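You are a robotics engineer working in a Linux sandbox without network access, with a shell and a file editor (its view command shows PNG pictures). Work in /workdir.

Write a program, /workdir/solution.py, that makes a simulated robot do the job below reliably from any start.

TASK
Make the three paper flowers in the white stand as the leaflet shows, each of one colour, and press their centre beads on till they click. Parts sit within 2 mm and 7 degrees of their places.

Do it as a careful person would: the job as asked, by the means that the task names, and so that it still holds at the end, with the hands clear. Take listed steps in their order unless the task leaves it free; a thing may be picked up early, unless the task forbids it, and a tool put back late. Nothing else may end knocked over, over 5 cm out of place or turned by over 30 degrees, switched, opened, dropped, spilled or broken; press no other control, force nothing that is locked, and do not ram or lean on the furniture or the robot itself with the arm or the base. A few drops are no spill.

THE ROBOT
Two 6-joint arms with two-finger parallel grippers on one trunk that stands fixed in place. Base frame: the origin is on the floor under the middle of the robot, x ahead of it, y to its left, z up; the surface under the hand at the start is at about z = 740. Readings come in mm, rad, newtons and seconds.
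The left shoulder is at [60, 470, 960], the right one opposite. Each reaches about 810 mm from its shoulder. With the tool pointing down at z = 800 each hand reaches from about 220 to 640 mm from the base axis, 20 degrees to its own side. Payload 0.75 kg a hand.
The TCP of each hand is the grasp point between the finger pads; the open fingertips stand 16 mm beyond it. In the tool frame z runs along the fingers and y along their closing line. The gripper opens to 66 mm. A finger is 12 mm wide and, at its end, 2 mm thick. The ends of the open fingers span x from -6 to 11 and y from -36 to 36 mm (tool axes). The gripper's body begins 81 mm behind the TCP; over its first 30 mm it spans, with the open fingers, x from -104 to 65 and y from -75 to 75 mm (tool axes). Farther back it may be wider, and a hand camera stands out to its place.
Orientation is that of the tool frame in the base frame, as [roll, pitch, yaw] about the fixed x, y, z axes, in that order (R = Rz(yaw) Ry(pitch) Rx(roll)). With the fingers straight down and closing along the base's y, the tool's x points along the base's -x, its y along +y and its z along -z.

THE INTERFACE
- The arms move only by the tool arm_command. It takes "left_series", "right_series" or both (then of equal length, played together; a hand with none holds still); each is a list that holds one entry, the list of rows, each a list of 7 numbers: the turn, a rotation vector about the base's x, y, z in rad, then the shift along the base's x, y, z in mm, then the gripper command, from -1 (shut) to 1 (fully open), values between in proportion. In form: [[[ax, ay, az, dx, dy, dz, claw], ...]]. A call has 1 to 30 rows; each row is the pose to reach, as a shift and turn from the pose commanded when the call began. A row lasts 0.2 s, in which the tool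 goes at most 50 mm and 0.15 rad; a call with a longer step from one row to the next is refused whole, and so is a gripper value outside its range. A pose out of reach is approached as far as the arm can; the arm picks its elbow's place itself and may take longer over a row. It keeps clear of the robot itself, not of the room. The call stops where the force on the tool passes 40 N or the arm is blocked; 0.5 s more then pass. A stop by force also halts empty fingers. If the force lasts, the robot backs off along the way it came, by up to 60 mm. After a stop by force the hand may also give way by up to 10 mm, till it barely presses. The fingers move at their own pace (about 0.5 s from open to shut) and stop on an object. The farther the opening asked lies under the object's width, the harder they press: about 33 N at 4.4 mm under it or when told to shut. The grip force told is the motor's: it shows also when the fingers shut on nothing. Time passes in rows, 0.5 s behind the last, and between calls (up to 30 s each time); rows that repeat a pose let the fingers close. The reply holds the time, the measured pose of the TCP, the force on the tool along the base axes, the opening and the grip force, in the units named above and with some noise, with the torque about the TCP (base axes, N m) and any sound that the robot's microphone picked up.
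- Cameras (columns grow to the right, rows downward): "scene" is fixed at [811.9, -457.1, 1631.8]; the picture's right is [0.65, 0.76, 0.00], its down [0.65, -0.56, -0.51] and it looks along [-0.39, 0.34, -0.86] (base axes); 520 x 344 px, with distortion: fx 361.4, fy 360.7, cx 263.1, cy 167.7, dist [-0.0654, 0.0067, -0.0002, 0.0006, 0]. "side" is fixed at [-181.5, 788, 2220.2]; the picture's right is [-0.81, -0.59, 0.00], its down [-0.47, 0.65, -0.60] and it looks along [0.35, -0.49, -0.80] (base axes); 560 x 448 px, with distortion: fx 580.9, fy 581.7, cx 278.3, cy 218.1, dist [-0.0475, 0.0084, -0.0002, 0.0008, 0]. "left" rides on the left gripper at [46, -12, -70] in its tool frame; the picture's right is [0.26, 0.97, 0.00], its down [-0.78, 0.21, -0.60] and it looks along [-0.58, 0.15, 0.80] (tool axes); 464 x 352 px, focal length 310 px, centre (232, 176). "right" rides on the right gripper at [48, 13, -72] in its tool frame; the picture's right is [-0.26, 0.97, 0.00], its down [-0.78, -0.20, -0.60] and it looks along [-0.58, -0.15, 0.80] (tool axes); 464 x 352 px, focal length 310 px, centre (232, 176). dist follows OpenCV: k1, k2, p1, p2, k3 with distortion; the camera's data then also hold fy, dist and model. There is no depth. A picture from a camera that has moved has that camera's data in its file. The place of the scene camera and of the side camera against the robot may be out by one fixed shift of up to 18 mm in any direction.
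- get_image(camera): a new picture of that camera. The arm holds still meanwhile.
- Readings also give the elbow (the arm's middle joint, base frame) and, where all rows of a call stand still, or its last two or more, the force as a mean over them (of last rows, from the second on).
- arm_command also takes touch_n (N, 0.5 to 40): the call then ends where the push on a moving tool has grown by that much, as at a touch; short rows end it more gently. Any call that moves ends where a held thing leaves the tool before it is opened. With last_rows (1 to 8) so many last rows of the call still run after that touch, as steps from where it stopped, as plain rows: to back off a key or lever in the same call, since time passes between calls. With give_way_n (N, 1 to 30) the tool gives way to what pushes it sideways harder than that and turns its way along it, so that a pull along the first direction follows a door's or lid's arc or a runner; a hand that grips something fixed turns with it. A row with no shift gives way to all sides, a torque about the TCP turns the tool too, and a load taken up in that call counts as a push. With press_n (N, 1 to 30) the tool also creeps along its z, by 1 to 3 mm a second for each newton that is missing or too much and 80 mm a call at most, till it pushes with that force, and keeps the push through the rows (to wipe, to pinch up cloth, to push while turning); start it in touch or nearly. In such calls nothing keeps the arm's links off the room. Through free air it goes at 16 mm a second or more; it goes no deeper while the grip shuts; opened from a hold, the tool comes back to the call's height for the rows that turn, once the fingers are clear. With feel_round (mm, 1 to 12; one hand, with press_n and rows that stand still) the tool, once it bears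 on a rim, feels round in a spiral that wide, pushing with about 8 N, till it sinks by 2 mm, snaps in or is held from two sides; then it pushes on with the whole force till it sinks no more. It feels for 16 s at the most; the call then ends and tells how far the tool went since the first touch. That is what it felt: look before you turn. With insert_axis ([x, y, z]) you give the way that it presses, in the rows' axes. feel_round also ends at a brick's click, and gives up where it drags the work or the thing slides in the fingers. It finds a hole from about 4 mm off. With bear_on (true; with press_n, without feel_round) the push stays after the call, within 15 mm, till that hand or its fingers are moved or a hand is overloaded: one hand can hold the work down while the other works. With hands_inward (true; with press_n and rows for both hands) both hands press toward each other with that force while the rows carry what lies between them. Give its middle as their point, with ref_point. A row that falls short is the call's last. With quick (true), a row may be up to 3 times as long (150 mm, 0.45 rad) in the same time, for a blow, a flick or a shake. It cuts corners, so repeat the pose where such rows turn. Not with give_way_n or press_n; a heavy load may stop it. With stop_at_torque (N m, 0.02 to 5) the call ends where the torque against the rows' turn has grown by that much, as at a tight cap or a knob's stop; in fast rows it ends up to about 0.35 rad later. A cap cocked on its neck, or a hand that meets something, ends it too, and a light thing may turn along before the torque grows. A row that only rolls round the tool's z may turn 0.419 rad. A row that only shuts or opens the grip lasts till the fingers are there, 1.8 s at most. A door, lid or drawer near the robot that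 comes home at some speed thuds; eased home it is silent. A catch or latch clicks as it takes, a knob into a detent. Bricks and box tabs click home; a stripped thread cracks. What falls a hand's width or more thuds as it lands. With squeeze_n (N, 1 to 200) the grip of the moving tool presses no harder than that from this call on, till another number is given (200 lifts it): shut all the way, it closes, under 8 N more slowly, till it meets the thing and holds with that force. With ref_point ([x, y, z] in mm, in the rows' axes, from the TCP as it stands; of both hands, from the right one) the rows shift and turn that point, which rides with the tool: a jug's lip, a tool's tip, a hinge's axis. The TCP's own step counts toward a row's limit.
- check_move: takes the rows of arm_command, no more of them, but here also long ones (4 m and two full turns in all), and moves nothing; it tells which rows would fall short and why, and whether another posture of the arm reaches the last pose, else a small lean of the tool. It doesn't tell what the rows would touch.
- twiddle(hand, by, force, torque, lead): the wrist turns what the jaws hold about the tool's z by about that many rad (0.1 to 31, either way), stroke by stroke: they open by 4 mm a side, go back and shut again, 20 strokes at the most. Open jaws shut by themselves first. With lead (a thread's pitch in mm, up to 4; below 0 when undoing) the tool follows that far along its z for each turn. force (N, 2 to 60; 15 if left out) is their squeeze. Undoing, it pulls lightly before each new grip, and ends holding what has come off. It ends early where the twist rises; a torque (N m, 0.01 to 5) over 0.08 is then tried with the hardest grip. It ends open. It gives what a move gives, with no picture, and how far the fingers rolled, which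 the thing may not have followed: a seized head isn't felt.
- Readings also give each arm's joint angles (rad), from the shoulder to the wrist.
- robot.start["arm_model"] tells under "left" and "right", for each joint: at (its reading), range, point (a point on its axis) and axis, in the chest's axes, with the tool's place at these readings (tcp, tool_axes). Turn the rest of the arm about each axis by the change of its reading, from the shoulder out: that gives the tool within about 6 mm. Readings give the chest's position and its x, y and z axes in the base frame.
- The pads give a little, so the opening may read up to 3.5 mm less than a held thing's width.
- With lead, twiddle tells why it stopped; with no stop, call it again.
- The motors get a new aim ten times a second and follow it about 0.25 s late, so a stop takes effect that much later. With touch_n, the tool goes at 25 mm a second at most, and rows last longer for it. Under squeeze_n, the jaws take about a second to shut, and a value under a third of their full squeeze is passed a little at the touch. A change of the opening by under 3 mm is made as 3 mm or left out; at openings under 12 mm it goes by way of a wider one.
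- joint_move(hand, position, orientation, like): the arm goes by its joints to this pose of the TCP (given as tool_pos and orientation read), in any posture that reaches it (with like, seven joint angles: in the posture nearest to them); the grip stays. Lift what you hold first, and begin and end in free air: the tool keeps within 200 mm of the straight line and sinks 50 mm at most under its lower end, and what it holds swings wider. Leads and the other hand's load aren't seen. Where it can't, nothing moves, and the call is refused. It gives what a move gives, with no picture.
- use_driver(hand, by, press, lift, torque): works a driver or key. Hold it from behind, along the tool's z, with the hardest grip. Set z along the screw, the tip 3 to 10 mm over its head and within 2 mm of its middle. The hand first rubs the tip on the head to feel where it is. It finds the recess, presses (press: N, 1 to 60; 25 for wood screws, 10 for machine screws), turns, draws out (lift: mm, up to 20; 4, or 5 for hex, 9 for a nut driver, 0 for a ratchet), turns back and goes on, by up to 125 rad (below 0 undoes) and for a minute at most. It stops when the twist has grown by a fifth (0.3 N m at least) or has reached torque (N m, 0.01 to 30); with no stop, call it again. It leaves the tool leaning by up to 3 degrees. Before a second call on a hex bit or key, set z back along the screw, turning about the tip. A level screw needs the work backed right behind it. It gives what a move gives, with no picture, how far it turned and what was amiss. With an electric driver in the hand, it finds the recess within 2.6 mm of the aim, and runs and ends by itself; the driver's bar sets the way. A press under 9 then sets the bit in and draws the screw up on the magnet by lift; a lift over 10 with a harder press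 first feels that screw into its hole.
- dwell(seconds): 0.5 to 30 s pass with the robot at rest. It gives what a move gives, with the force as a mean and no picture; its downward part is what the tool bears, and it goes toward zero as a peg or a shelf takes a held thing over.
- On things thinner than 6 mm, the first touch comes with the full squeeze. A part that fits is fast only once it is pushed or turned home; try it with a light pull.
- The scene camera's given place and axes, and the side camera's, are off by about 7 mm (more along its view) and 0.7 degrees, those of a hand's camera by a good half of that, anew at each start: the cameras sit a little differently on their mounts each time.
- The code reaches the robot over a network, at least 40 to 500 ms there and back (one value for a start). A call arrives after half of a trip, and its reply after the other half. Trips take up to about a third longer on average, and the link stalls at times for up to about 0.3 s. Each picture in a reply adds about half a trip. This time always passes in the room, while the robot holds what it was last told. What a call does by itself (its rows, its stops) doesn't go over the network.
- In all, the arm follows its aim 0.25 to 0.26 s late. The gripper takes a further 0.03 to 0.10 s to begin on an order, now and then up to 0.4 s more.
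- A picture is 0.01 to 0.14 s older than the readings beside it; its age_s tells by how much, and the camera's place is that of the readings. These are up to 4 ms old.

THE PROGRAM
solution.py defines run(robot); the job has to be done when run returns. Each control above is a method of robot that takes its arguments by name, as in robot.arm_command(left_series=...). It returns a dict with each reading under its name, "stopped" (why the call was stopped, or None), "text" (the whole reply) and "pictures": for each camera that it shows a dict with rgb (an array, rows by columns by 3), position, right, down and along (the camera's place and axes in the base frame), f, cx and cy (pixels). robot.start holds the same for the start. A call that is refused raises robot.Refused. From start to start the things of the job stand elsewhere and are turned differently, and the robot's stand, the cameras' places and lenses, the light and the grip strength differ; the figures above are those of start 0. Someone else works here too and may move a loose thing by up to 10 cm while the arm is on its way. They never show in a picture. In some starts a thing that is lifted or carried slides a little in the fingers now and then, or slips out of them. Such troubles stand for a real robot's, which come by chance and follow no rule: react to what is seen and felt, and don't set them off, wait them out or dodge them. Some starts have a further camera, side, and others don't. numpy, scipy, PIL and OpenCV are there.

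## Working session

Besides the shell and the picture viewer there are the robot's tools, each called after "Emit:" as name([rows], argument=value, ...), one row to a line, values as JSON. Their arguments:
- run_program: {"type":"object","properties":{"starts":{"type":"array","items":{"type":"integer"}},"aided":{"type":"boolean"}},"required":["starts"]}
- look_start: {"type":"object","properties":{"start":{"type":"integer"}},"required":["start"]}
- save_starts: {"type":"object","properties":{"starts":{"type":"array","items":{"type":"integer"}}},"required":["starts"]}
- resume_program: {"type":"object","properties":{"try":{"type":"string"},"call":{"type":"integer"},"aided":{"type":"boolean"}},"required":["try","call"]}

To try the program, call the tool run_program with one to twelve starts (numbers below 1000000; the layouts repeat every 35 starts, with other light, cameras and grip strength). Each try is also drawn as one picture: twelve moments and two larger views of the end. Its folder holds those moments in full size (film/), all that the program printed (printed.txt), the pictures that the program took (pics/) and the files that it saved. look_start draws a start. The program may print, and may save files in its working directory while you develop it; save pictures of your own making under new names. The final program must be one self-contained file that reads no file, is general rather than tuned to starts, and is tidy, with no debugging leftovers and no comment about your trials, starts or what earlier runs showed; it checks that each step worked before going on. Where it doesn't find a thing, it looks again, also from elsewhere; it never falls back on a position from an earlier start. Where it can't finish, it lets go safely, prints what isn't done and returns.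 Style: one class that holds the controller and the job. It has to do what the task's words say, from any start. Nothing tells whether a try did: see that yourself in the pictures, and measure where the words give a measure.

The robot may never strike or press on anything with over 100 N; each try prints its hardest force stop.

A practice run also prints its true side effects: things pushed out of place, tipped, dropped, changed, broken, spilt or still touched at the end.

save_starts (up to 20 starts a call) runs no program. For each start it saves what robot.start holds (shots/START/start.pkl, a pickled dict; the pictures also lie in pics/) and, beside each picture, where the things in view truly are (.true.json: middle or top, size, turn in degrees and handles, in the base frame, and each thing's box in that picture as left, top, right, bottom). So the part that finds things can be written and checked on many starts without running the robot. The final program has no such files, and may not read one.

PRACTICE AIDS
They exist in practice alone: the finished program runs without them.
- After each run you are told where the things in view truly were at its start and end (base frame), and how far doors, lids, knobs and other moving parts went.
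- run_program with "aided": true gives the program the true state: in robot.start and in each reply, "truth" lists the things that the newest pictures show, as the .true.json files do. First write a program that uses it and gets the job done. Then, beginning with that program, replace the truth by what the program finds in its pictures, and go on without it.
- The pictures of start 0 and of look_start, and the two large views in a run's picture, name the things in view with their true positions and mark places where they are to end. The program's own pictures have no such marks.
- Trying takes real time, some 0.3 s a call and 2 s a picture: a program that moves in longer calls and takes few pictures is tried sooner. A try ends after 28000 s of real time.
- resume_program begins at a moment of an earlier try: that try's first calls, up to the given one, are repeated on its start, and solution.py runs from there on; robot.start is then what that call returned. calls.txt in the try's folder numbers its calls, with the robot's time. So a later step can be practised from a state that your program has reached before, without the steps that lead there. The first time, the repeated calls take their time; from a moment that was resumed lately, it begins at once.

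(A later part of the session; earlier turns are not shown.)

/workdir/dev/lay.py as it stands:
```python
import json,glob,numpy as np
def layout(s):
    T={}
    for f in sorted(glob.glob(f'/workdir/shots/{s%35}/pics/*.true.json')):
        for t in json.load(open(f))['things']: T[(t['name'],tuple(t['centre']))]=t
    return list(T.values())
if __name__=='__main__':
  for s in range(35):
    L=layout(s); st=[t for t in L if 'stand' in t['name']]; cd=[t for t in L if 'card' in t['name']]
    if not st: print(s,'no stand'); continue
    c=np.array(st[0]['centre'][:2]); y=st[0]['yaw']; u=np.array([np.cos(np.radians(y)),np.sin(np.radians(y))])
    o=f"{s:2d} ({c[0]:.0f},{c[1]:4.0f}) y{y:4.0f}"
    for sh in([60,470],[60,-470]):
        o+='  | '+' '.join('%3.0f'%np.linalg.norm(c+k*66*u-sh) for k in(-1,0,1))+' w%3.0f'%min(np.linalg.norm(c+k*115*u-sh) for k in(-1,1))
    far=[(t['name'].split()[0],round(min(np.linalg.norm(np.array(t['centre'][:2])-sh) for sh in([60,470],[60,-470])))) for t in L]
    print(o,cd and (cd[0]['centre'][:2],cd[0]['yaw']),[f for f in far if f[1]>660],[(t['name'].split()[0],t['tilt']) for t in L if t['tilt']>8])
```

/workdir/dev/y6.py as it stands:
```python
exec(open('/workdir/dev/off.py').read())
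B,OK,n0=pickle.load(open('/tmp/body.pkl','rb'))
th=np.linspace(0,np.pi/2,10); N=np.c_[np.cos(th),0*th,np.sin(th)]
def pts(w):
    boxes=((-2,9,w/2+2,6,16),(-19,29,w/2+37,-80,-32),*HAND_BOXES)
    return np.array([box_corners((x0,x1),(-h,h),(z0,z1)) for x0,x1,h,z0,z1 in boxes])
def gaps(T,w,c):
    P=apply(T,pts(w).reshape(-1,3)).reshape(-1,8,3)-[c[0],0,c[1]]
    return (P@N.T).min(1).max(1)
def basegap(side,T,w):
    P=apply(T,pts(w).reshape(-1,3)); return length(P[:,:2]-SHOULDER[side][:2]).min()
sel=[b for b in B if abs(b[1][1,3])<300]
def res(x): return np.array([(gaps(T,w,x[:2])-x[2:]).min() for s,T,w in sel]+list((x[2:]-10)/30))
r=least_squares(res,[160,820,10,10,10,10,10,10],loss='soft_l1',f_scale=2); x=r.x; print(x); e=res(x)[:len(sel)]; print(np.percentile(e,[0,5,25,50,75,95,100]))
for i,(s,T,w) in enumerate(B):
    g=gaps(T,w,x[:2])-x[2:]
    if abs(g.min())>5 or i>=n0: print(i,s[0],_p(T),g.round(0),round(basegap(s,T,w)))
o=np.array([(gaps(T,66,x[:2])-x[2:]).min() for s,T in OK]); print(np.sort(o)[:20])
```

View /workdir/start0/pics/000_scene.png

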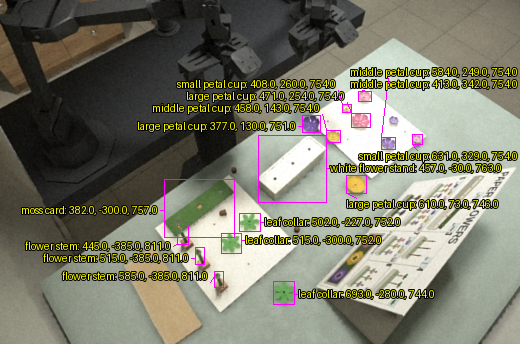

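```bash
cd /workdir && python3 dev/y6.py | head -30; python3 dev/lay.py; ls states /tmp/*.pkl | head -50; nproc
```

```text
[173.05 833.57   5.01  -6.13   0.52 -13.02  -0.08 -19.76]
[-21.69  -8.39  -1.89   0.01   2.03   5.22   6.73]
4 r [175.0, -376.0, 900.0] tilt 4.3 az 136 yaw 135.6 [ 45. 103. 141. 141. 151. 194.] 73
9 r [217.0, -124.3, 800.0] tilt 22.8 az -142 yaw -141.9 [  6.   7.  43.  50.  80. 102.] 328
12 r [182.0, -412.3, 900.0] tilt 7.5 az 68 yaw 68.3 [ 45. 102. 139. 142. 140. 190.] 47
16 r [254.0, -45.6, 760.0] tilt 0.9 az 89 yaw 89.4 [41. 17.  6. 58. 55. 67.] 358
19 r [195.0, -432.2, 900.0] tilt 8.7 az -124 yaw -124.4 [ 45. 101. 138. 142. 148. 189.] 73
21 r [253.0, -120.5, 760.0] tilt 13.6 az -42 yaw 138.4 [46.  4. -6.  3. 64. 44.] 323
24 r [240.0, -410.9, 760.0] tilt 31.2 az -111 yaw 69.4 [26.  8.  5. 63. 52. 65.] 142
32 r [286.0, -301.3, 760.0] tilt 44.3 az -48 yaw 132.5 [ 81.  16. -13.  12.  53.   5.] 206
34 r [270.0, -252.9, 760.0] tilt 27.3 az -47 yaw 133.2 [63.  9. -9.  6. 64. 24.] 228
35 r [271.0, -89.5, 800.0] tilt 49.8 az -27 yaw 153.3 [ 76.   1.  -8. -22.  54.  24.] 360
40 r [235.0, -357.0, 770.0] tilt 9.0 az -131 yaw 48.8 [28.  6. 14. 67. 33. 72.] 114
43 r [223.0, -419.5, 850.0] tilt 5.6 az 81 yaw 81.2 [ 10.  53.  90.  93.  94. 142.] 85
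51 r [267.0, -3.1, 770.0] tilt 27.0 az 57 yaw -123.0 [57.  7. -7. 17. 65. 35.] 354
58 r [185.0, -394.4, 900.0] tilt 1.3 az 156 yaw 156.0 [ 45. 104. 143. 140. 155. 196.] 70
60 r [282.0, 99.5, 760.0] tilt 44.8 az 13 yaw -167.1 [ 94.  24. -10. -12.  41.  -7.] 476
64 r [261.0, -443.7, 760.0] tilt 18.7 az -46 yaw 133.9 [53.  7. -8.  7. 65. 37.] 103
68 r [291.0, -34.0, 760.0] tilt 47.3 az -34 yaw 145.7 [ 92.  20. -13.   3.  46.  -6.] 425
71 r [208.0, -297.1, 760.0] tilt 58.8 az -141 yaw -140.8 [-6.  6. 26. 42. 85. 83.] 206
74 r [185.0, -393.3, 900.0] tilt 2.3 az -28 yaw 151.9 [ 45. 103. 143. 137. 155. 195.] 64
76 r [270.0, -134.2, 770.0] tilt 21.9 az 17 yaw -163.0 [76. 28. 15.  5. 79. 43.] 267
78 r [290.0, -279.0, 770.0] tilt 56.6 az -58 yaw -58.0 [84. 23. -7. 57.  1.  3.] 232
85 r [209.0, -420.6, 850.0] tilt 1.1 az 43 yaw 43.0 [  6.  54.  93.  94. 103. 146.] 52
87 r [230.0, -441.4, 850.0] tilt 3.3 az 16 yaw 16.3 [ 41.  56.  92. 113.  98. 144.] 57
95 l [224.0, 276.9, 800.0] tilt 23.9 az -0 yaw 179.9 [40.  8. 24.  7. 64. 69.] 145
100 l [182.0, 415.9, 1000.0] tilt 45.5 az 8 yaw -172.3 [144. 174. 198. 173. 242. 232.] 10
101 l [173.0, 375.0, 900.0] tilt 38.1 az 54 yaw -126.0 [ 43.  80. 107.  85. 148. 146.] 79
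102 l [219.0, 427.5, 850.0] tilt 5.5 az -95 yaw -94.9 [  5.  53.  90.  91.  98. 142.] 88
103 l [271.0, 315.9, 770.0] tilt 34.1 az 33 yaw -146.9 [ 70.   8. -11. -10.  59.  23.] 169
 0 (457, -30) y -87  | 586 638 693 w549  | 641 593 548 w518 ([382.0, -300.0], -90.0) [('leaf', 661), ('large', 678)] [('large', 27)]
 1 (431,  81) y -89  | 491 538 588 w460  | 719 664 611 w574 ([332.0, -200.0], -90.0) [('small', 674)] [('large', 31)]
 2 (378, -76) y 171  | 676 632 592 w566  | 542 506 477 w460 ([332.0, -350.0], -90.0) [('small', 663)] []
 3 (483,   3) y 164  | 687 630 575 w536  | 666 635 609 w594 ([352.0, -304.0], -90.0) [('small', 671)] []
 4 (470,  41) y 156  | 655 593 533 w489  | 675 655 642 w636 ([382.0, -250.0], -90.0) [('large', 688)] []
 5 (483, -32) y  -5  | 611 656 705 w581  | 570 609 652 w544 ([332.0, -300.0], -90.0) [('large', 700)] [('leaf', 29)]
 6 (433,  22) y -88  | 532 583 636 w497  | 670 617 568 w533 ([332.0, -250.0], -90.0) [] []
 7 (415, -24) y-158  | 627 608 596 w592  | 628 570 514 w473 ([382.0, -300.0], -90.0) [('leaf', 703)] [('large', 20)]
 8 (497, -19) y  70  | 689 656 627 w610  | 568 628 689 w525 ([382.0, -300.0], -90.0) [('large', 698)] [('leaf', 26), ('small', 50)]
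 9 (428, -23) y 175  | 661 615 573 w545  | 619 579 544 w523 ([382.0, -300.0], -90.0) [('leaf', 714), ('large', 689)] [('middle', 25)]
10 (481,  64) y  66  | 611 585 566 w556  | 616 680 744 w569 ([332.0, -200.0], -90.0) [] [('large', 19)]
11 (412,   3) y-172  | 620 585 556 w539  | 638 590 545 w515 ([339.0, -253.0], -89.0) [] [('leaf', 29)]
12 (436, -79) y  43  | 678 665 659 w658  | 477 542 608 w428 ([332.0, -350.0], -90.0) [('small', 661)] []
13 (480, -75) y -90  | 637 688 741 w601  | 624 577 534 w505 ([371.0, -353.0], -90.0) [('large', 665), ('middle', 698)] []
14 (466,  80) y -24  | 501 563 625 w456  | 673 684 701 w668 ([332.0, -200.0], -90.0) [('leaf', 683)] []
15 (492, -54) y-157  | 701 679 663 w656  | 662 600 539 w494 ([382.0, -300.0], -90.0) [] [('small', 20), ('large', 10)]
16 (414,  78) y  81  | 572 528 489 w465  | 593 652 713 w549 ([382.0, -200.0], -90.0) [('leaf', 691)] []
17 (470,  76) y  52  | 579 569 566 w569  | 617 683 749 w568 ([332.0, -200.0], -90.0) [] [('large', 33)]
18 (496,  79) y  47  | 588 586 591 w595  | 635 701 767 w587 ([382.0, -200.0], -90.0) [('leaf', 677)] []
19 (365, -50) y 169  | 648 603 561 w534  | 550 519 495 w482 ([332.0, -350.0], -90.0) [] []
20 (455, -89) y -90  | 632 684 739 w594  | 597 549 505 w476 ([317.0, -356.0], -89.0) [] []
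21 (399,  41) y -91  | 497 547 599 w464  | 670 613 559 w520 ([332.0, -250.0], -90.0) [] [('leaf', 10), ('middle', 30)]
22 (500, -12) y-148  | 668 653 644 w642  | 699 635 571 w524 ([332.0, -300.0], -90.0) [('large', 670)] [('middle', 32)]
23 (480,  40) y   5  | 562 601 645 w536  | 616 661 708 w586 ([332.0, -250.0], -90.0) [] []
24 (497,   7) y-155  | 660 637 619 w610  | 708 647 586 w542 ([332.0, -300.0], -90.0) [('small', 672)] []
25 (325, -61) y  -6  | 561 593 631 w540  | 461 487 521 w447 ([282.0, -300.0], -90.0) [] []
26 (422, 105) y-177  | 560 514 473 w446  | 720 679 644 w620 ([374.0, -203.0], -89.0) [] [('large', 30)]
27 (464, -55) y-146  | 670 662 662 w665  | 644 579 515 w467 ([367.0, -309.0], -88.0) [] [('middle', 33), ('large', 19)]
28 (449,  63) y-148  | 580 563 553 w551  | 722 660 599 w555 ([382.0, -250.0], -90.0) [('leaf', 680), ('small', 669)] []
29 (462, -20) y -98  | 591 634 680 w562  | 659 603 550 w512 ([382.0, -300.0], -90.0) [] [('large', 27)]
30 (436,   5) y-152  | 614 598 589 w587  | 667 606 546 w503 ([332.0, -300.0], -90.0) [('leaf', 719), ('large', 690)] []
31 (411,  -2) y-160  | 610 588 573 w566  | 641 585 531 w493 ([382.0, -300.0], -90.0) [] [('small', 10), ('middle', 31)]
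32 (475, -38) y   7  | 623 656 693 w603  | 549 599 652 w515 ([332.0, -350.0], -90.0) [('small', 698)] [('leaf', 33)]
33 (470, 105) y -39  | 483 549 615 w434  | 713 706 705 w709 ([332.0, -200.0], -90.0) [] []
34 (479, 101) y  10  | 520 558 602 w495  | 662 708 757 w630 ([332.0, -200.0], -90.0) [('leaf', 678)] []
/tmp/D.pkl
/tmp/F0.pkl
/tmp/F1.pkl
/tmp/F13.pkl
/tmp/F14.pkl
/tmp/F18.pkl
/tmp/F23.pkl
/tmp/F26.pkl
/tmp/F3.pkl
/tmp/F33.pkl
/tmp/F5.pkl
/tmp/F8.pkl
/tmp/F9.pkl
/tmp/G0.pkl
/tmp/G1.pkl
/tmp/G13.pkl
/tmp/G14.pkl
/tmp/G18.pkl
/tmp/G26.pkl
/tmp/G3.pkl
/tmp/G33.pkl
/tmp/G5.pkl
/tmp/G8.pkl
/tmp/R.pkl
/tmp/body.pkl
/tmp/cal.pkl
/tmp/obs1.pkl
/tmp/obs23.pkl
/tmp/obs33.pkl
/tmp/obs8.pkl
/tmp/obs9.pkl

states:
G0.pkl
G1.pkl
G13.pkl
G14.pkl
G18.pkl
G26.pkl
G3.pkl
G33.pkl
G5.pkl
G8.pkl
H0.pkl
H1.pkl
H13.pkl
H14.pkl
H18.pkl
H26.pkl
H3.pkl
2
```

```bash
cd /workdir && cat dev/y7.py dev/show.py dev/z7.py; grep -n "stem\|lowered\|card hole\|hole score\|sight\|pic \|Trouble" runs/026_start10/trace.txt | sed -n 30,130p | cut -c1-150
```

```text
exec(open('/workdir/dev/off.py').read())
import io,contextlib,re
for st in (0,2,3,5,6,7,9,10,12,26):
    run='026_start%d'%st; S=shots_of(run); tr=open(f'runs/{run}/trace.txt').read(); _,log,notes=log_of(run)
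    for i in range(len(S)):
        x=S.S[i]
        if not x.held or x.held[0]!='stem' or x.by not in('went_in','pick'): continue
        s=S[i]
        with contextlib.redirect_stdout(io.StringIO()) as f: P=find_held_stem(s,s.tool@s.held[2])
        if P is None: continue
        al=unit(s.tool[:3,2]*[1,1,0]); A=np.array([al,np.cross(UP,al),UP])
        if x.by=='pick': print(st,i,'pick tilt(foot-top over 100)',(A@(-100*P[:3,2]))[:2].round(1),'tool y of foot',(invert(s.tool)@P)[1,3].round(1)); continue
        n=[n for n in notes if n['call']<s.call][-1]; goal=apply(n['goal'],n['point'])
        before=(s.tool@s.held[2])[:3,3]
        if goal[2]<772 or (s.side and P[2,3]<781.5): print('   ',st,i,'IN  z %.1f'%P[2,3],'foot-hole',(A@(P[:3,3]-goal))[:2].round(1),'before',(A@(before-goal))[:2].round(1),'lean',(A@(-100*P[:3,2]))[:2].round(1),f.getvalue().strip()[11:])
        elif i<45: print('   ',st,i,'out z %.1f'%P[2,3],'foot-goal',(A@(P[:3,3]-goal))[:2].round(1),'before',(A@(before-goal))[:2].round(1))
exec(open('/workdir/dev/off.py').read())
S=shots_of(sys.argv[1]); idx=[int(a) for a in sys.argv[2].replace(',',' ').split()] if len(sys.argv)>2 else range(len(S)); cols=int(sys.argv[3]) if len(sys.argv)>3 else 4; sc=float(sys.argv[4]) if len(sys.argv)>4 else 1
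idx=[i for i in idx if i<len(S)]; out=[]
for i in idx:
    s=S[i]; im=bgr(s)
    if len(sys.argv)>5 and s.held: outline(im,s,SHAPES[s.held[0]],s.tool@s.held[2])
    out.append(im)
mont(out,'view/a.png',cols,sc,['%d:%d'%(i,S[i].call) for i in idx])
exec(open('/workdir/dev/off.py').read())
out=[];lab=[]
for a in sys.argv[1].split():
    st,i=a.rsplit(':',1); s=shots_of(st if '_' in st else '025_start'+st)[int(i)]
    im=bgr(s)
    if len(sys.argv)>4 and s.held: outline(im,s,SHAPES[s.held[0]],s.tool@s.held[2])
    out.append(im); lab.append(a[-9:])
mont(out,"view/a.png",int(sys.argv[2]),float(sys.argv[3]),lab)
65:  lowered 1 [0.4 1.  2.9]
66:  lowered -4.5 [1.5 3.7 8.5]
67:   pic 30 call 105 right went_in
68:stem found 7.7 0.0 26.5 12.0 8.3
69:load stem (array([ 0.1,  0. , -0.3]), array([-0.1,  0. , -0. ])) 6.8
70:Trouble: the stem missed its hole.
71:== call 107 t 224 stem pink
72:   pic 31 call 109 right peek
73:stem found 7.5 0.0 26.5 11.7 8.0
74:load stem (array([0.2, 0.2, 0. ]), array([ 0.1, -0.2, -0. ])) 6.8
75:card hole score 1.45
76:hole score 0.95
77:sight [ 1.4 -0.1  0. ]
78:  lowered 9 [ 0.4 -0.2  0.2]
79:  lowered 5 [0.1 0.1 0.6]
80:  lowered 1 [0.9 1.1 2.6]
81:  lowered -4.5 [0.8 0.4 5.5]
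82:   pic 32 call 118 right went_in
83:stem found 7.8 0.0 26.5 11.5 8.4
84:load stem (array([-0.3, -0.4,  0.1]), array([-0.2,  0.2, -0. ])) 6.8
85:Trouble: the stem missed its hole.
86:== call 120 t 244 stem pink
87:   pic 33 call 122 right peek
88:stem found 7.4 0.0 26.2 10.9 7.3
89:load stem (array([-0.4, -0.4, -0. ]), array([-0.2,  0.3, -0. ])) 6.8
90:card hole score 1.43
91:hole score 0.92
92:sight [ 1.4 -0.6  0. ]
93:  lowered 9 [0.9 1.7 2.3]
94:  lowered 5 [0.  0.2 0.3]
95:  lowered 1 [1.5 1.2 3. ]
96:  lowered -4.5 [3.4 2.9 8.5]
97:   pic 34 call 132 right went_in
98:stem found 8.7 0.0 26.5 12.3 6.3
99:load stem (array([-2.1, -1.3, -0.1]), array([-1. ,  1.5,  0. ])) 6.8
100:Trouble: the stem missed its hole.
101:== call 134 t 263 stem pink
104:   pic 35 call 136 right peek
105:stem found 8.5 0.0 25.8 11.5 7.8
106:load stem (array([ 0.5, -0.3,  0. ]), array([-0.3, -0.6,  0. ])) 6.8
107:card hole score 1.42
108:hole score 1.12
109:sight [ 1.7 -1.   0. ]
110:  lowered 9 [ 0.1 -0.7  0.1]
111:  lowered 5 [ 0. -0.  0.]
112:  lowered 1 [-0.4 -0.2  0.3]
113:  lowered -4.5 [0.8 1.2 5.8]
114:   pic 36 call 146 right went_in
115:stem found 5.4 0.0 26.4 13.1 9.1
116:load stem (array([-1.3, -0.9,  0.3]), array([-0.6,  0.9, -0. ])) 6.8
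117:Trouble: the stem missed its hole.
118:== call 148 t 291 stem pink
120:   pic 37 call 150 right peek
121:stem found 9.4 0.0 25.0 11.6 9.6
122:load stem (array([ 0.3,  1. , -0.2]), array([ 0.7, -0.2, -0. ])) 6.8
123:card hole score 1.49
124:hole score 1.1
125:sight [ 1.5 -1.4  0. ]
126:  lowered 9 [-0.4  0.3 -1.1]
127:  lowered 5 [0.7 0.2 0.6]
128:  lowered 1 [0.3 1.  1.1]
129:  lowered -4.5 [0.8 1.1 5.9]
130:   pic 38 call 160 right went_in
131:stem found 8.7 0.0 27.4 12.9 6.7
132:load stem (array([0.4, 0.2, 0. ]), array([ 0.2, -0.2,  0. ])) 6.8
133:Trouble: the stem missed its hole.
134:== call 162 t 320 stem pink
136:   pic 39 call 164 right peek
137:stem found 9.0 0.0 27.2 11.0 6.6
138:load stem (array([-0.2, -0. ,  0.1]), array([-0. ,  0.1, -0. ])) 6.8
139:card hole score 1.55
140:hole score 0.94
141:sight [ 1.3 -1.3  0. ]
142:  lowered 9 [ 0.  -1.1 -0.2]
143:  lowered 5 [0.2 0.2 1.1]
144:  lowered 1 [0.7 0.3 3.5]
145:  lowered -4.5 [1.5 1.2 8.8]
146:   pic 40 call 173 right went_in
147:stem found 6.2 0.0 26.3 13.0 5.7
148:load stem (array([ 0.1, -0.7, -0.1]), array([-0.5,  0.1, -0. ])) 6.8
149:Trouble: the stem missed its hole.
150:== call 175 t 346 stem pink
152:   pic 41 call 177 right peek
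153:stem found 9.7 0.0 26.9 10.3 6.5
154:load stem (array([-0. ,  1.2,  0.3]), array([ 0.8, -0.2,  0. ])) 6.8
155:card hole score 1.56
156:hole score 0.84
157:sight [ 1.4 -0.8  0. ]
158:  lowered 9 [0.1 0.1 0.2]
159:  lowered 5 [ 0.2  0.1 -0.4]
160:  lowered 1 [0.4 0.9 0.8]
161:  lowered -4.5 [1.7 1.3 6. ]
162:   pic 42 call 189 right went_in
163:stem found 7.5 0.0 26.3 12.5 6.8
164:load stem (array([-0.8, -0.6, -0.1]), array([-0.5,  0.6, -0. ])) 6.8
165:Trouble: the stem missed its hole.
166:== call 191 t 380 stem pink
168:   pic 43 call 193 right peek
169:stem found 9.0 0.0 26.1 10.4 7.1
170:load stem (array([-0.6,  0.4,  0.1]), array([ 0.3,  0.3, -0. ])) 6.8
171:card hole score 1.55
```

```bash
cd /workdir && python3 dev/z7.py "026_start10:31 026_start10:32 026_start3:33 026_start0:24" 2 1.6 o
```

```text
(no output)
```

View /workdir/view/a.png

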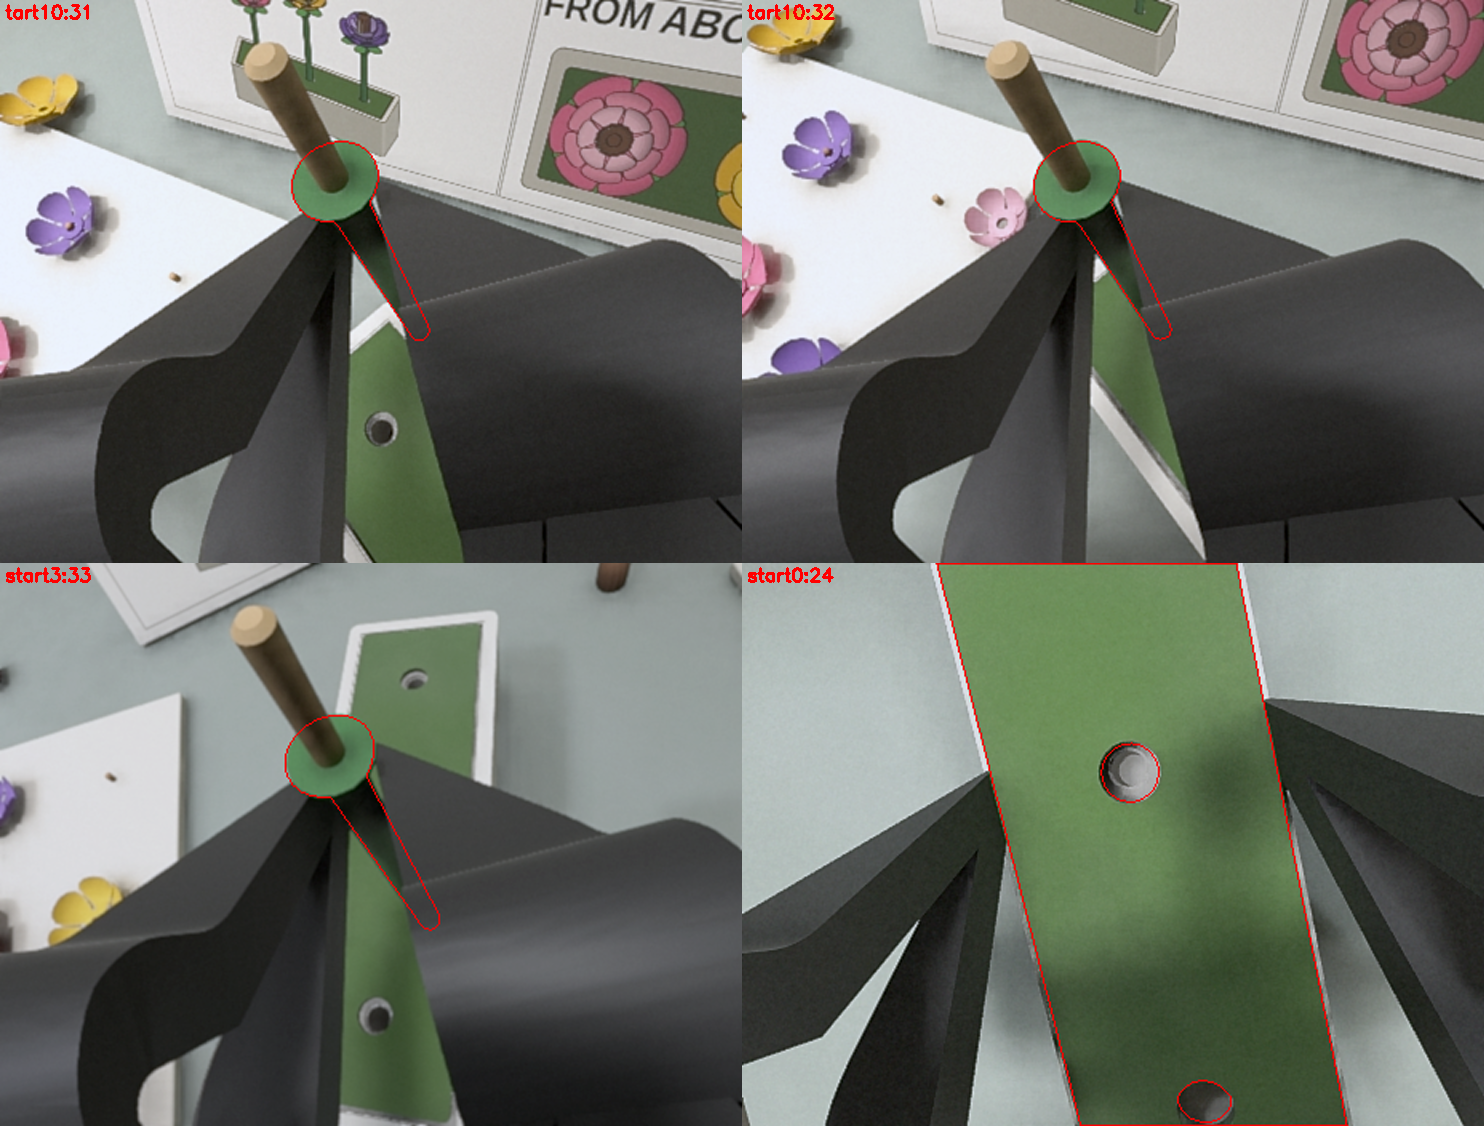

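```bash
cd /workdir && for s in 0 2 3 5 6 7 9 10 12 26 4 11; do echo "--- $s"; grep -E "^== |^Trouble|^A " runs/026_start$s/trace.txt | awk '/^==/{k=$6" "$7; if(k!=p){printf "\n%s(t%s):", k,$5; p=k}} /^Trouble|^A /{sub("Trouble: ","");printf " [%s]", substr($0,1,42)}' | grep -v "^stem\|^$" | cut -c1-260; echo; done
```

```text
--- 0
card None(t78):
collar pink(t315): [the collar missed the pin.] [the collar missed the pin.]
collar purple(t449): [the collar missed the pin.] [the collar missed the pin.] [the collar missed the pin.] [the fingers don't get round the collar.] [the fingers don't get round the collar.] [the fingers don't get round the collar.] [the fingers don't get rou
collar yellow(t706): [the fingers don't get round the collar.] [the fingers don't get round the collar.] [the fingers don't get round the collar.] [the fingers don't get round the collar.] [the fingers don't get round the collar.] [the fingers don't get round 
large pink(t903):
middle pink(t965):
small pink(t1010):
bead pink(t1076): [the fingers don't get round the bead.] [the fingers don't get round the bead.] [the fingers don't get round the bead.] [the fingers don't get round the bead.] [the fingers don't get round the bead.] [the fingers don't get round the bead.] [t

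--- 2
card None(t73):

--- 3
card None(t66):
collar purple(t704): [the stem missed its hole.] [the stem missed its hole.] [the stem missed its hole.] [the collar missed the pin.]
large purple(t888):
middle purple(t947):
small purple(t1004):
bead purple(t1051): [row 1 steps farther than a row can; nothin] [row 1 steps farther than a row can; nothin] [row 1 steps farther than a row can; nothin] [row 1 steps farther than a row can; nothin] [row 1 steps farther than a row can; nothin] [row 1 steps fa

--- 5
card None(t78):
collar pink(t379): [the fingers don't get round the collar.] [the fingers don't get round the collar.]
collar purple(t475):
collar yellow(t530):
large pink(t602):
large purple(t653):
large yellow(t715):
middle pink(t777): [the stand isn't where it was.] [the stand isn't seen.] [the stand isn't seen.] [the stand isn't seen.] [the stand isn't seen.] [the stand isn't seen.] [the stand isn't seen.] [the stand isn't seen.] [the stand isn't seen.]
middle purple(t1035): [the stand isn't seen.] [the stand isn't seen.] [the stand isn't seen.] [the stand isn't seen.] [the stand isn't seen.] [the stand isn't seen.] [the stand isn't seen.] [the stand isn't seen.] [the stand isn't seen.]
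middle yellow(t1291): [the stand isn't seen.] [the stand isn't seen.] [the stand isn't seen.] [the stand isn't seen.] [the stand isn't seen.] [the stand isn't seen.] [the stand isn't seen.] [the stand isn't seen.] [the stand isn't seen.]

--- 6
card None(t67):
collar pink(t359):
collar purple(t406):
collar yellow(t467):
large pink(t514):
large purple(t551): [the fingers don't get round the large cup.] [row 1 steps farther than a row can; nothin] [row 1 steps farther than a row can; nothin] [row 1 steps farther than a row can; nothin] [row 1 steps farther than a row can; nothin] [row 1 steps fa

--- 7
card None(t75):
collar pink(t474):
collar purple(t535):
collar yellow(t594):
large pink(t652):
large purple(t701):
large yellow(t754):
middle pink(t820): [the middle cup missed the pin.]
middle purple(t910): [the middle cup missed the pin.]
middle yellow(t999): [the middle cup missed the pin.] [the middle cup missed the pin.] [the middle cup missed the pin.]
small pink(t1189): [the stand isn't where it was.] [the stand isn't where it was.] [the stand isn't where it was.] [the small cup missed the pin.] [the stand isn't where it was.] [the stand isn't seen.]
small purple(t1433):
small yellow(t1488):
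bead pink(t1542): [the right arm stopped (stopped in row 2 (r] [the right arm stopped (stopped in row 2 (r]

--- 9
card None(t66):
collar pink(t268):
collar purple(t318): [the collar missed the pin.] [the collar missed the pin.] [the right arm stopped (stopped in row 2 (r] [A collar has left the hand.] [no grasp is found for a green collar.] [the fingers don't get round the collar.] [the fingers don't get r
collar yellow(t556): [the fingers don't get round the collar.] [the fingers don't get round the collar.] [the fingers don't get round the collar.] [the fingers don't get round the collar.] [the fingers don't get round the collar.] [the fingers don't get round 
large pink(t682):
middle pink(t727):
small pink(t778):
bead pink(t825): [the fingers don't get round the bead.] [the fingers don't get round the bead.] [the fingers don't get round the bead.] [the fingers don't get round the bead.] [the fingers don't get round the bead.] [the fingers don't get round the bead.] [th

--- 10
card None(t68):
collar yellow(t849): [the right arm stopped (stopped in row 10 (] [A collar has left the hand.] [the collar missed the pin.] [the collar missed the pin.] [the collar missed the pin.] [row 1 steps farther than a row can; nothin] [row 1 steps farther than a row 

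--- 12
card None(t72):
collar pink(t330):
collar purple(t409):
collar yellow(t458):
large pink(t501):
large purple(t542): [the fingers don't get round the large cup.] [the fingers don't get round the large cup.] [row 1 steps farther than a row can; nothin] [the fingers don't get round the large cup.] [row 1 steps farther than a row can; nothin] [row 1 steps fa

--- 26
card None(t66):
collar pink(t338):
collar purple(t422): [the collar missed the pin.] [the collar sits badly in the fingers.]
collar yellow(t538): [the fingers don't get round the collar.] [row 1 steps farther than a row can; nothin] [row 1 steps farther than a row can; nothin] [row 1 steps farther than a row can; nothin] [row 1 steps farther than a row can; nothin] [row 1 steps fart

--- 4
card None(t65): [no grasp is found for a green card.] [no grasp is found for a green card.] [no grasp is found for a green card.] [no grasp is found for a green card.] [no grasp is found for a green card.] [no grasp is found for a green card.] [no grasp is fou

--- 11
card None(t66): [the right arm stopped (stopped in row 21 (] [A card has left the hand.] [a green card isn't seen.] [a green card isn't seen.] [a green card isn't seen.] [a green card isn't seen.] [a green card isn't seen.] [a green card isn't seen.] [a green 
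```

```bash
cd /workdir && awk '/^== call.*collar pink/{f=1} /^== call.*collar purple/{f=0} f' runs/026_start0/trace.txt | cut -c1-170 | head -90; echo ......; awk '/^== call.*middle pink/{f=1} /^== call.*middle purple/{f=0} f' runs/026_start7/trace.txt | cut -c1-170 | head -70
```

```text
== call 147 t 315 collar pink
plan collar right cost 0.5 take 0.1 grasp 0 direct
travel right 930 4.2 347
   pic 44 call 149 right pick
check collar [506.9, -303.4, 748.0] tilt 0.0 az 0 yaw 29.8 -> [505.1, -305.0, 748.0] tilt 0.0 az 0 yaw 29.4 0.009
shut collar right 53.5 miss [0.4 0.1 0.4] [501.1, -297.9, 765.4] tilt 30.0 az -61 yaw -60.6
   pic 45 call 154 right pick
load collar moved [ 0.1 -0.3 -0. ] turn [-0.  -0.  -1.2] miss 0.012 shown 0.92 53.5
== call 154 t 328 collar pink
travel right 930 6.7 530
   pic 46 call 157 right peek
load collar moved [-0.  -0.1 -0. ] turn [-0.  0. -0.] miss 0.010 shown 0.92 53.5
pin score 0.61
sight [-3.8 -0.9  0. ]
  lowered 7 [-0.  -0.6 -0.6]
  lowered 4 [ 0.1 -0.1  0.1]
  lowered 2 [-0.2  0.2 -0.4]
  lowered 0 [-0.1  0.2  1.6]
  lowered -2 [0.1 1.1 3.3]
  lowered -4.5 [0.5 2.  5.6]
   pic 47 call 170 right went_in
load collar moved [ 0.  -0.1 -0. ] turn [ 0.   0.  -0.1] miss 0.012 shown 0.39 53.5
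Trouble: the collar missed the pin.
== call 172 t 366 collar pink
   pic 48 call 174 right peek
load collar moved [-0.   0.1 -0. ] turn [0.  0.  0.1] miss 0.009 shown 0.92 53.5
pin score 0.6
sight [-0.3  0.1  0. ]
  lowered 7 [ 0.1  0.5 -0.9]
  lowered 4 [-1.1  0.2 -2.9]
  lowered 2 [0.4 0.5 1.8]
  lowered 0 [0.1 0.1 1.5]
  lowered -2 [0.  0.9 3.2]
  lowered -4.5 [0.4 2.7 4.1]
   pic 49 call 191 right went_in
load collar moved [ 0.1  0.1 -0. ] turn [-0.  -0.   0.2] miss 0.015 shown 0.41 53.5
Trouble: the collar missed the pin.
== call 193 t 414 collar pink
   pic 50 call 195 right peek
load collar moved [-0. -0.  0.] turn [-0.  -0.  -0.1] miss 0.014 shown 0.92 53.5
pin score 0.61
sight [-0.3 -0.4  0. ]
  lowered 7 [-0.   0.5  0.1]
  lowered 4 [ 0.1  0.5 -0.2]
  lowered 2 [-0.2 -0.1  0.5]
  lowered 0 [0.7 0.6 1.8]
  lowered -2 [0.9 0.2 2.4]
  lowered -4.5 [1.4 0.  2.2]
   pic 51 call 206 right went_in
load collar moved [0.2 1.1 0.5] turn [ 7.8 -1.9  0.1] miss 0.014 shown 0.38 53.5
pin score 0.7
pin offset [-0.5  0.5  0. ]
  lowered -9.1 [ 1.  -1.2 -0.2]
  lowered -13.8 [ 0.9 -1.  -1.2]
  lowered -18.4 [ 0.7 -0.6  0.3]
  lowered -23.0 [-0.4 -1.5 -2.2]
   pic 52 call 211 right went_in
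load collar moved [-0.  0. -0.] turn [ 0.  0. -0.] miss 0.012 shown 0.29 53.5
pin score 0.82
pin offset [0.8 3.1 0. ]
== call 213 t 449 collar pink
   pic 53 call 214 right check_petals
......
== call 414 t 820 middle pink
plan middle left cost 1.6 take 0.3 grasp 24 direct
travel left 930 2.0 545
   pic 93 call 417 left pick
check middle [383.5, 349.3, 748.0] tilt 0.0 az 0 yaw -17.5 -> [383.4, 348.5, 748.0] tilt 0.0 az 0 yaw -18.0 0.053
shut middle left 39.2 miss [-0.6 -0.2 -0.6] [390.0, 346.4, 767.0] tilt 34.0 az 162 yaw 162.0
   pic 94 call 422 left pick
load middle moved [1.1 0.  0. ] turn [-0. -0.  1.] miss 0.074 shown 0.89 39.2
== call 422 t 835 middle pink
travel left 880 3.2 607
   pic 95 call 425 left peek
load middle moved [ 0.1 -0.1  0. ] turn [0.  0.  0.3] miss 0.076 shown 0.90 39.2
pin score 0.57
sight [0.4 0.4 0. ]
  lowered 7 [-0.3 -0.1 -1.2]
  lowered 4 [ 0.5 -0.   0.6]
  lowered 2 [0.4 0.1 0.8]
  lowered 0 [-0.   0.3  0.1]
  lowered -2 [ 1.5 -0.3  1.8]
  lowered -4.5 [ 0.5  1.  -0.2]
   pic 96 call 437 left went_in
load hidden
pin score 0.61
pin offset [-1.6 -0.8  0. ]
Trouble: the middle cup missed the pin.
== call 439 t 874 middle pink
   pic 97 call 441 left peek
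load middle moved [-1.5  0.2  3.4] turn [-0.3  7.3  0.5] miss 0.066 shown 0.87 39.2
pin score 0.58
sight [ 0.5 -0.6  0. ]
   pic 98 call 443 left peek
load middle moved [-0.1 -0.   0. ] turn [-0.  -0.  -0.2] miss 0.035 shown 0.87 39.2
pin score 0.5
   pic 99 call 445 left peek
load middle moved [0.  0.1 0. ] turn [-0.   0.  -0.2] miss 0.041 shown 0.87 39.2
pin score 0.61
sight [0.2 0.2 0. ]
  lowered 7 [-0.3 -0.3  0.6]
  lowered 4 [0.4 0.1 1. ]
  lowered 2 [0.2 0.4 1.1]
  lowered 0 [ 0.6 -0.4  1.8]
  lowered -2 [ 0.7 -1.2 -0. ]
  lowered -4.5 [ 0.3 -0.8  1.3]
   pic 100 call 456 left went_in
load hidden
pin score 0.62
pin offset [-0.1  0.3  0. ]
  lowered -6.4 [-0.2 -0.1 -0.2]
  lowered -8.2 [ 0.   0.2 -0.5]
   pic 101 call 459 left went_in
load hidden
pin score 0.56
pin offset [0.  0.3 0. ]
== call 461 t 910 middle pink
   pic 102 call 462 left check_petals
```

```bash
cd /workdir && python3 dev/z7.py "026_start0:46 026_start0:47 026_start0:49 026_start7:95 026_start7:96 026_start7:100" 3 1.3
```

```text
(no output)
```

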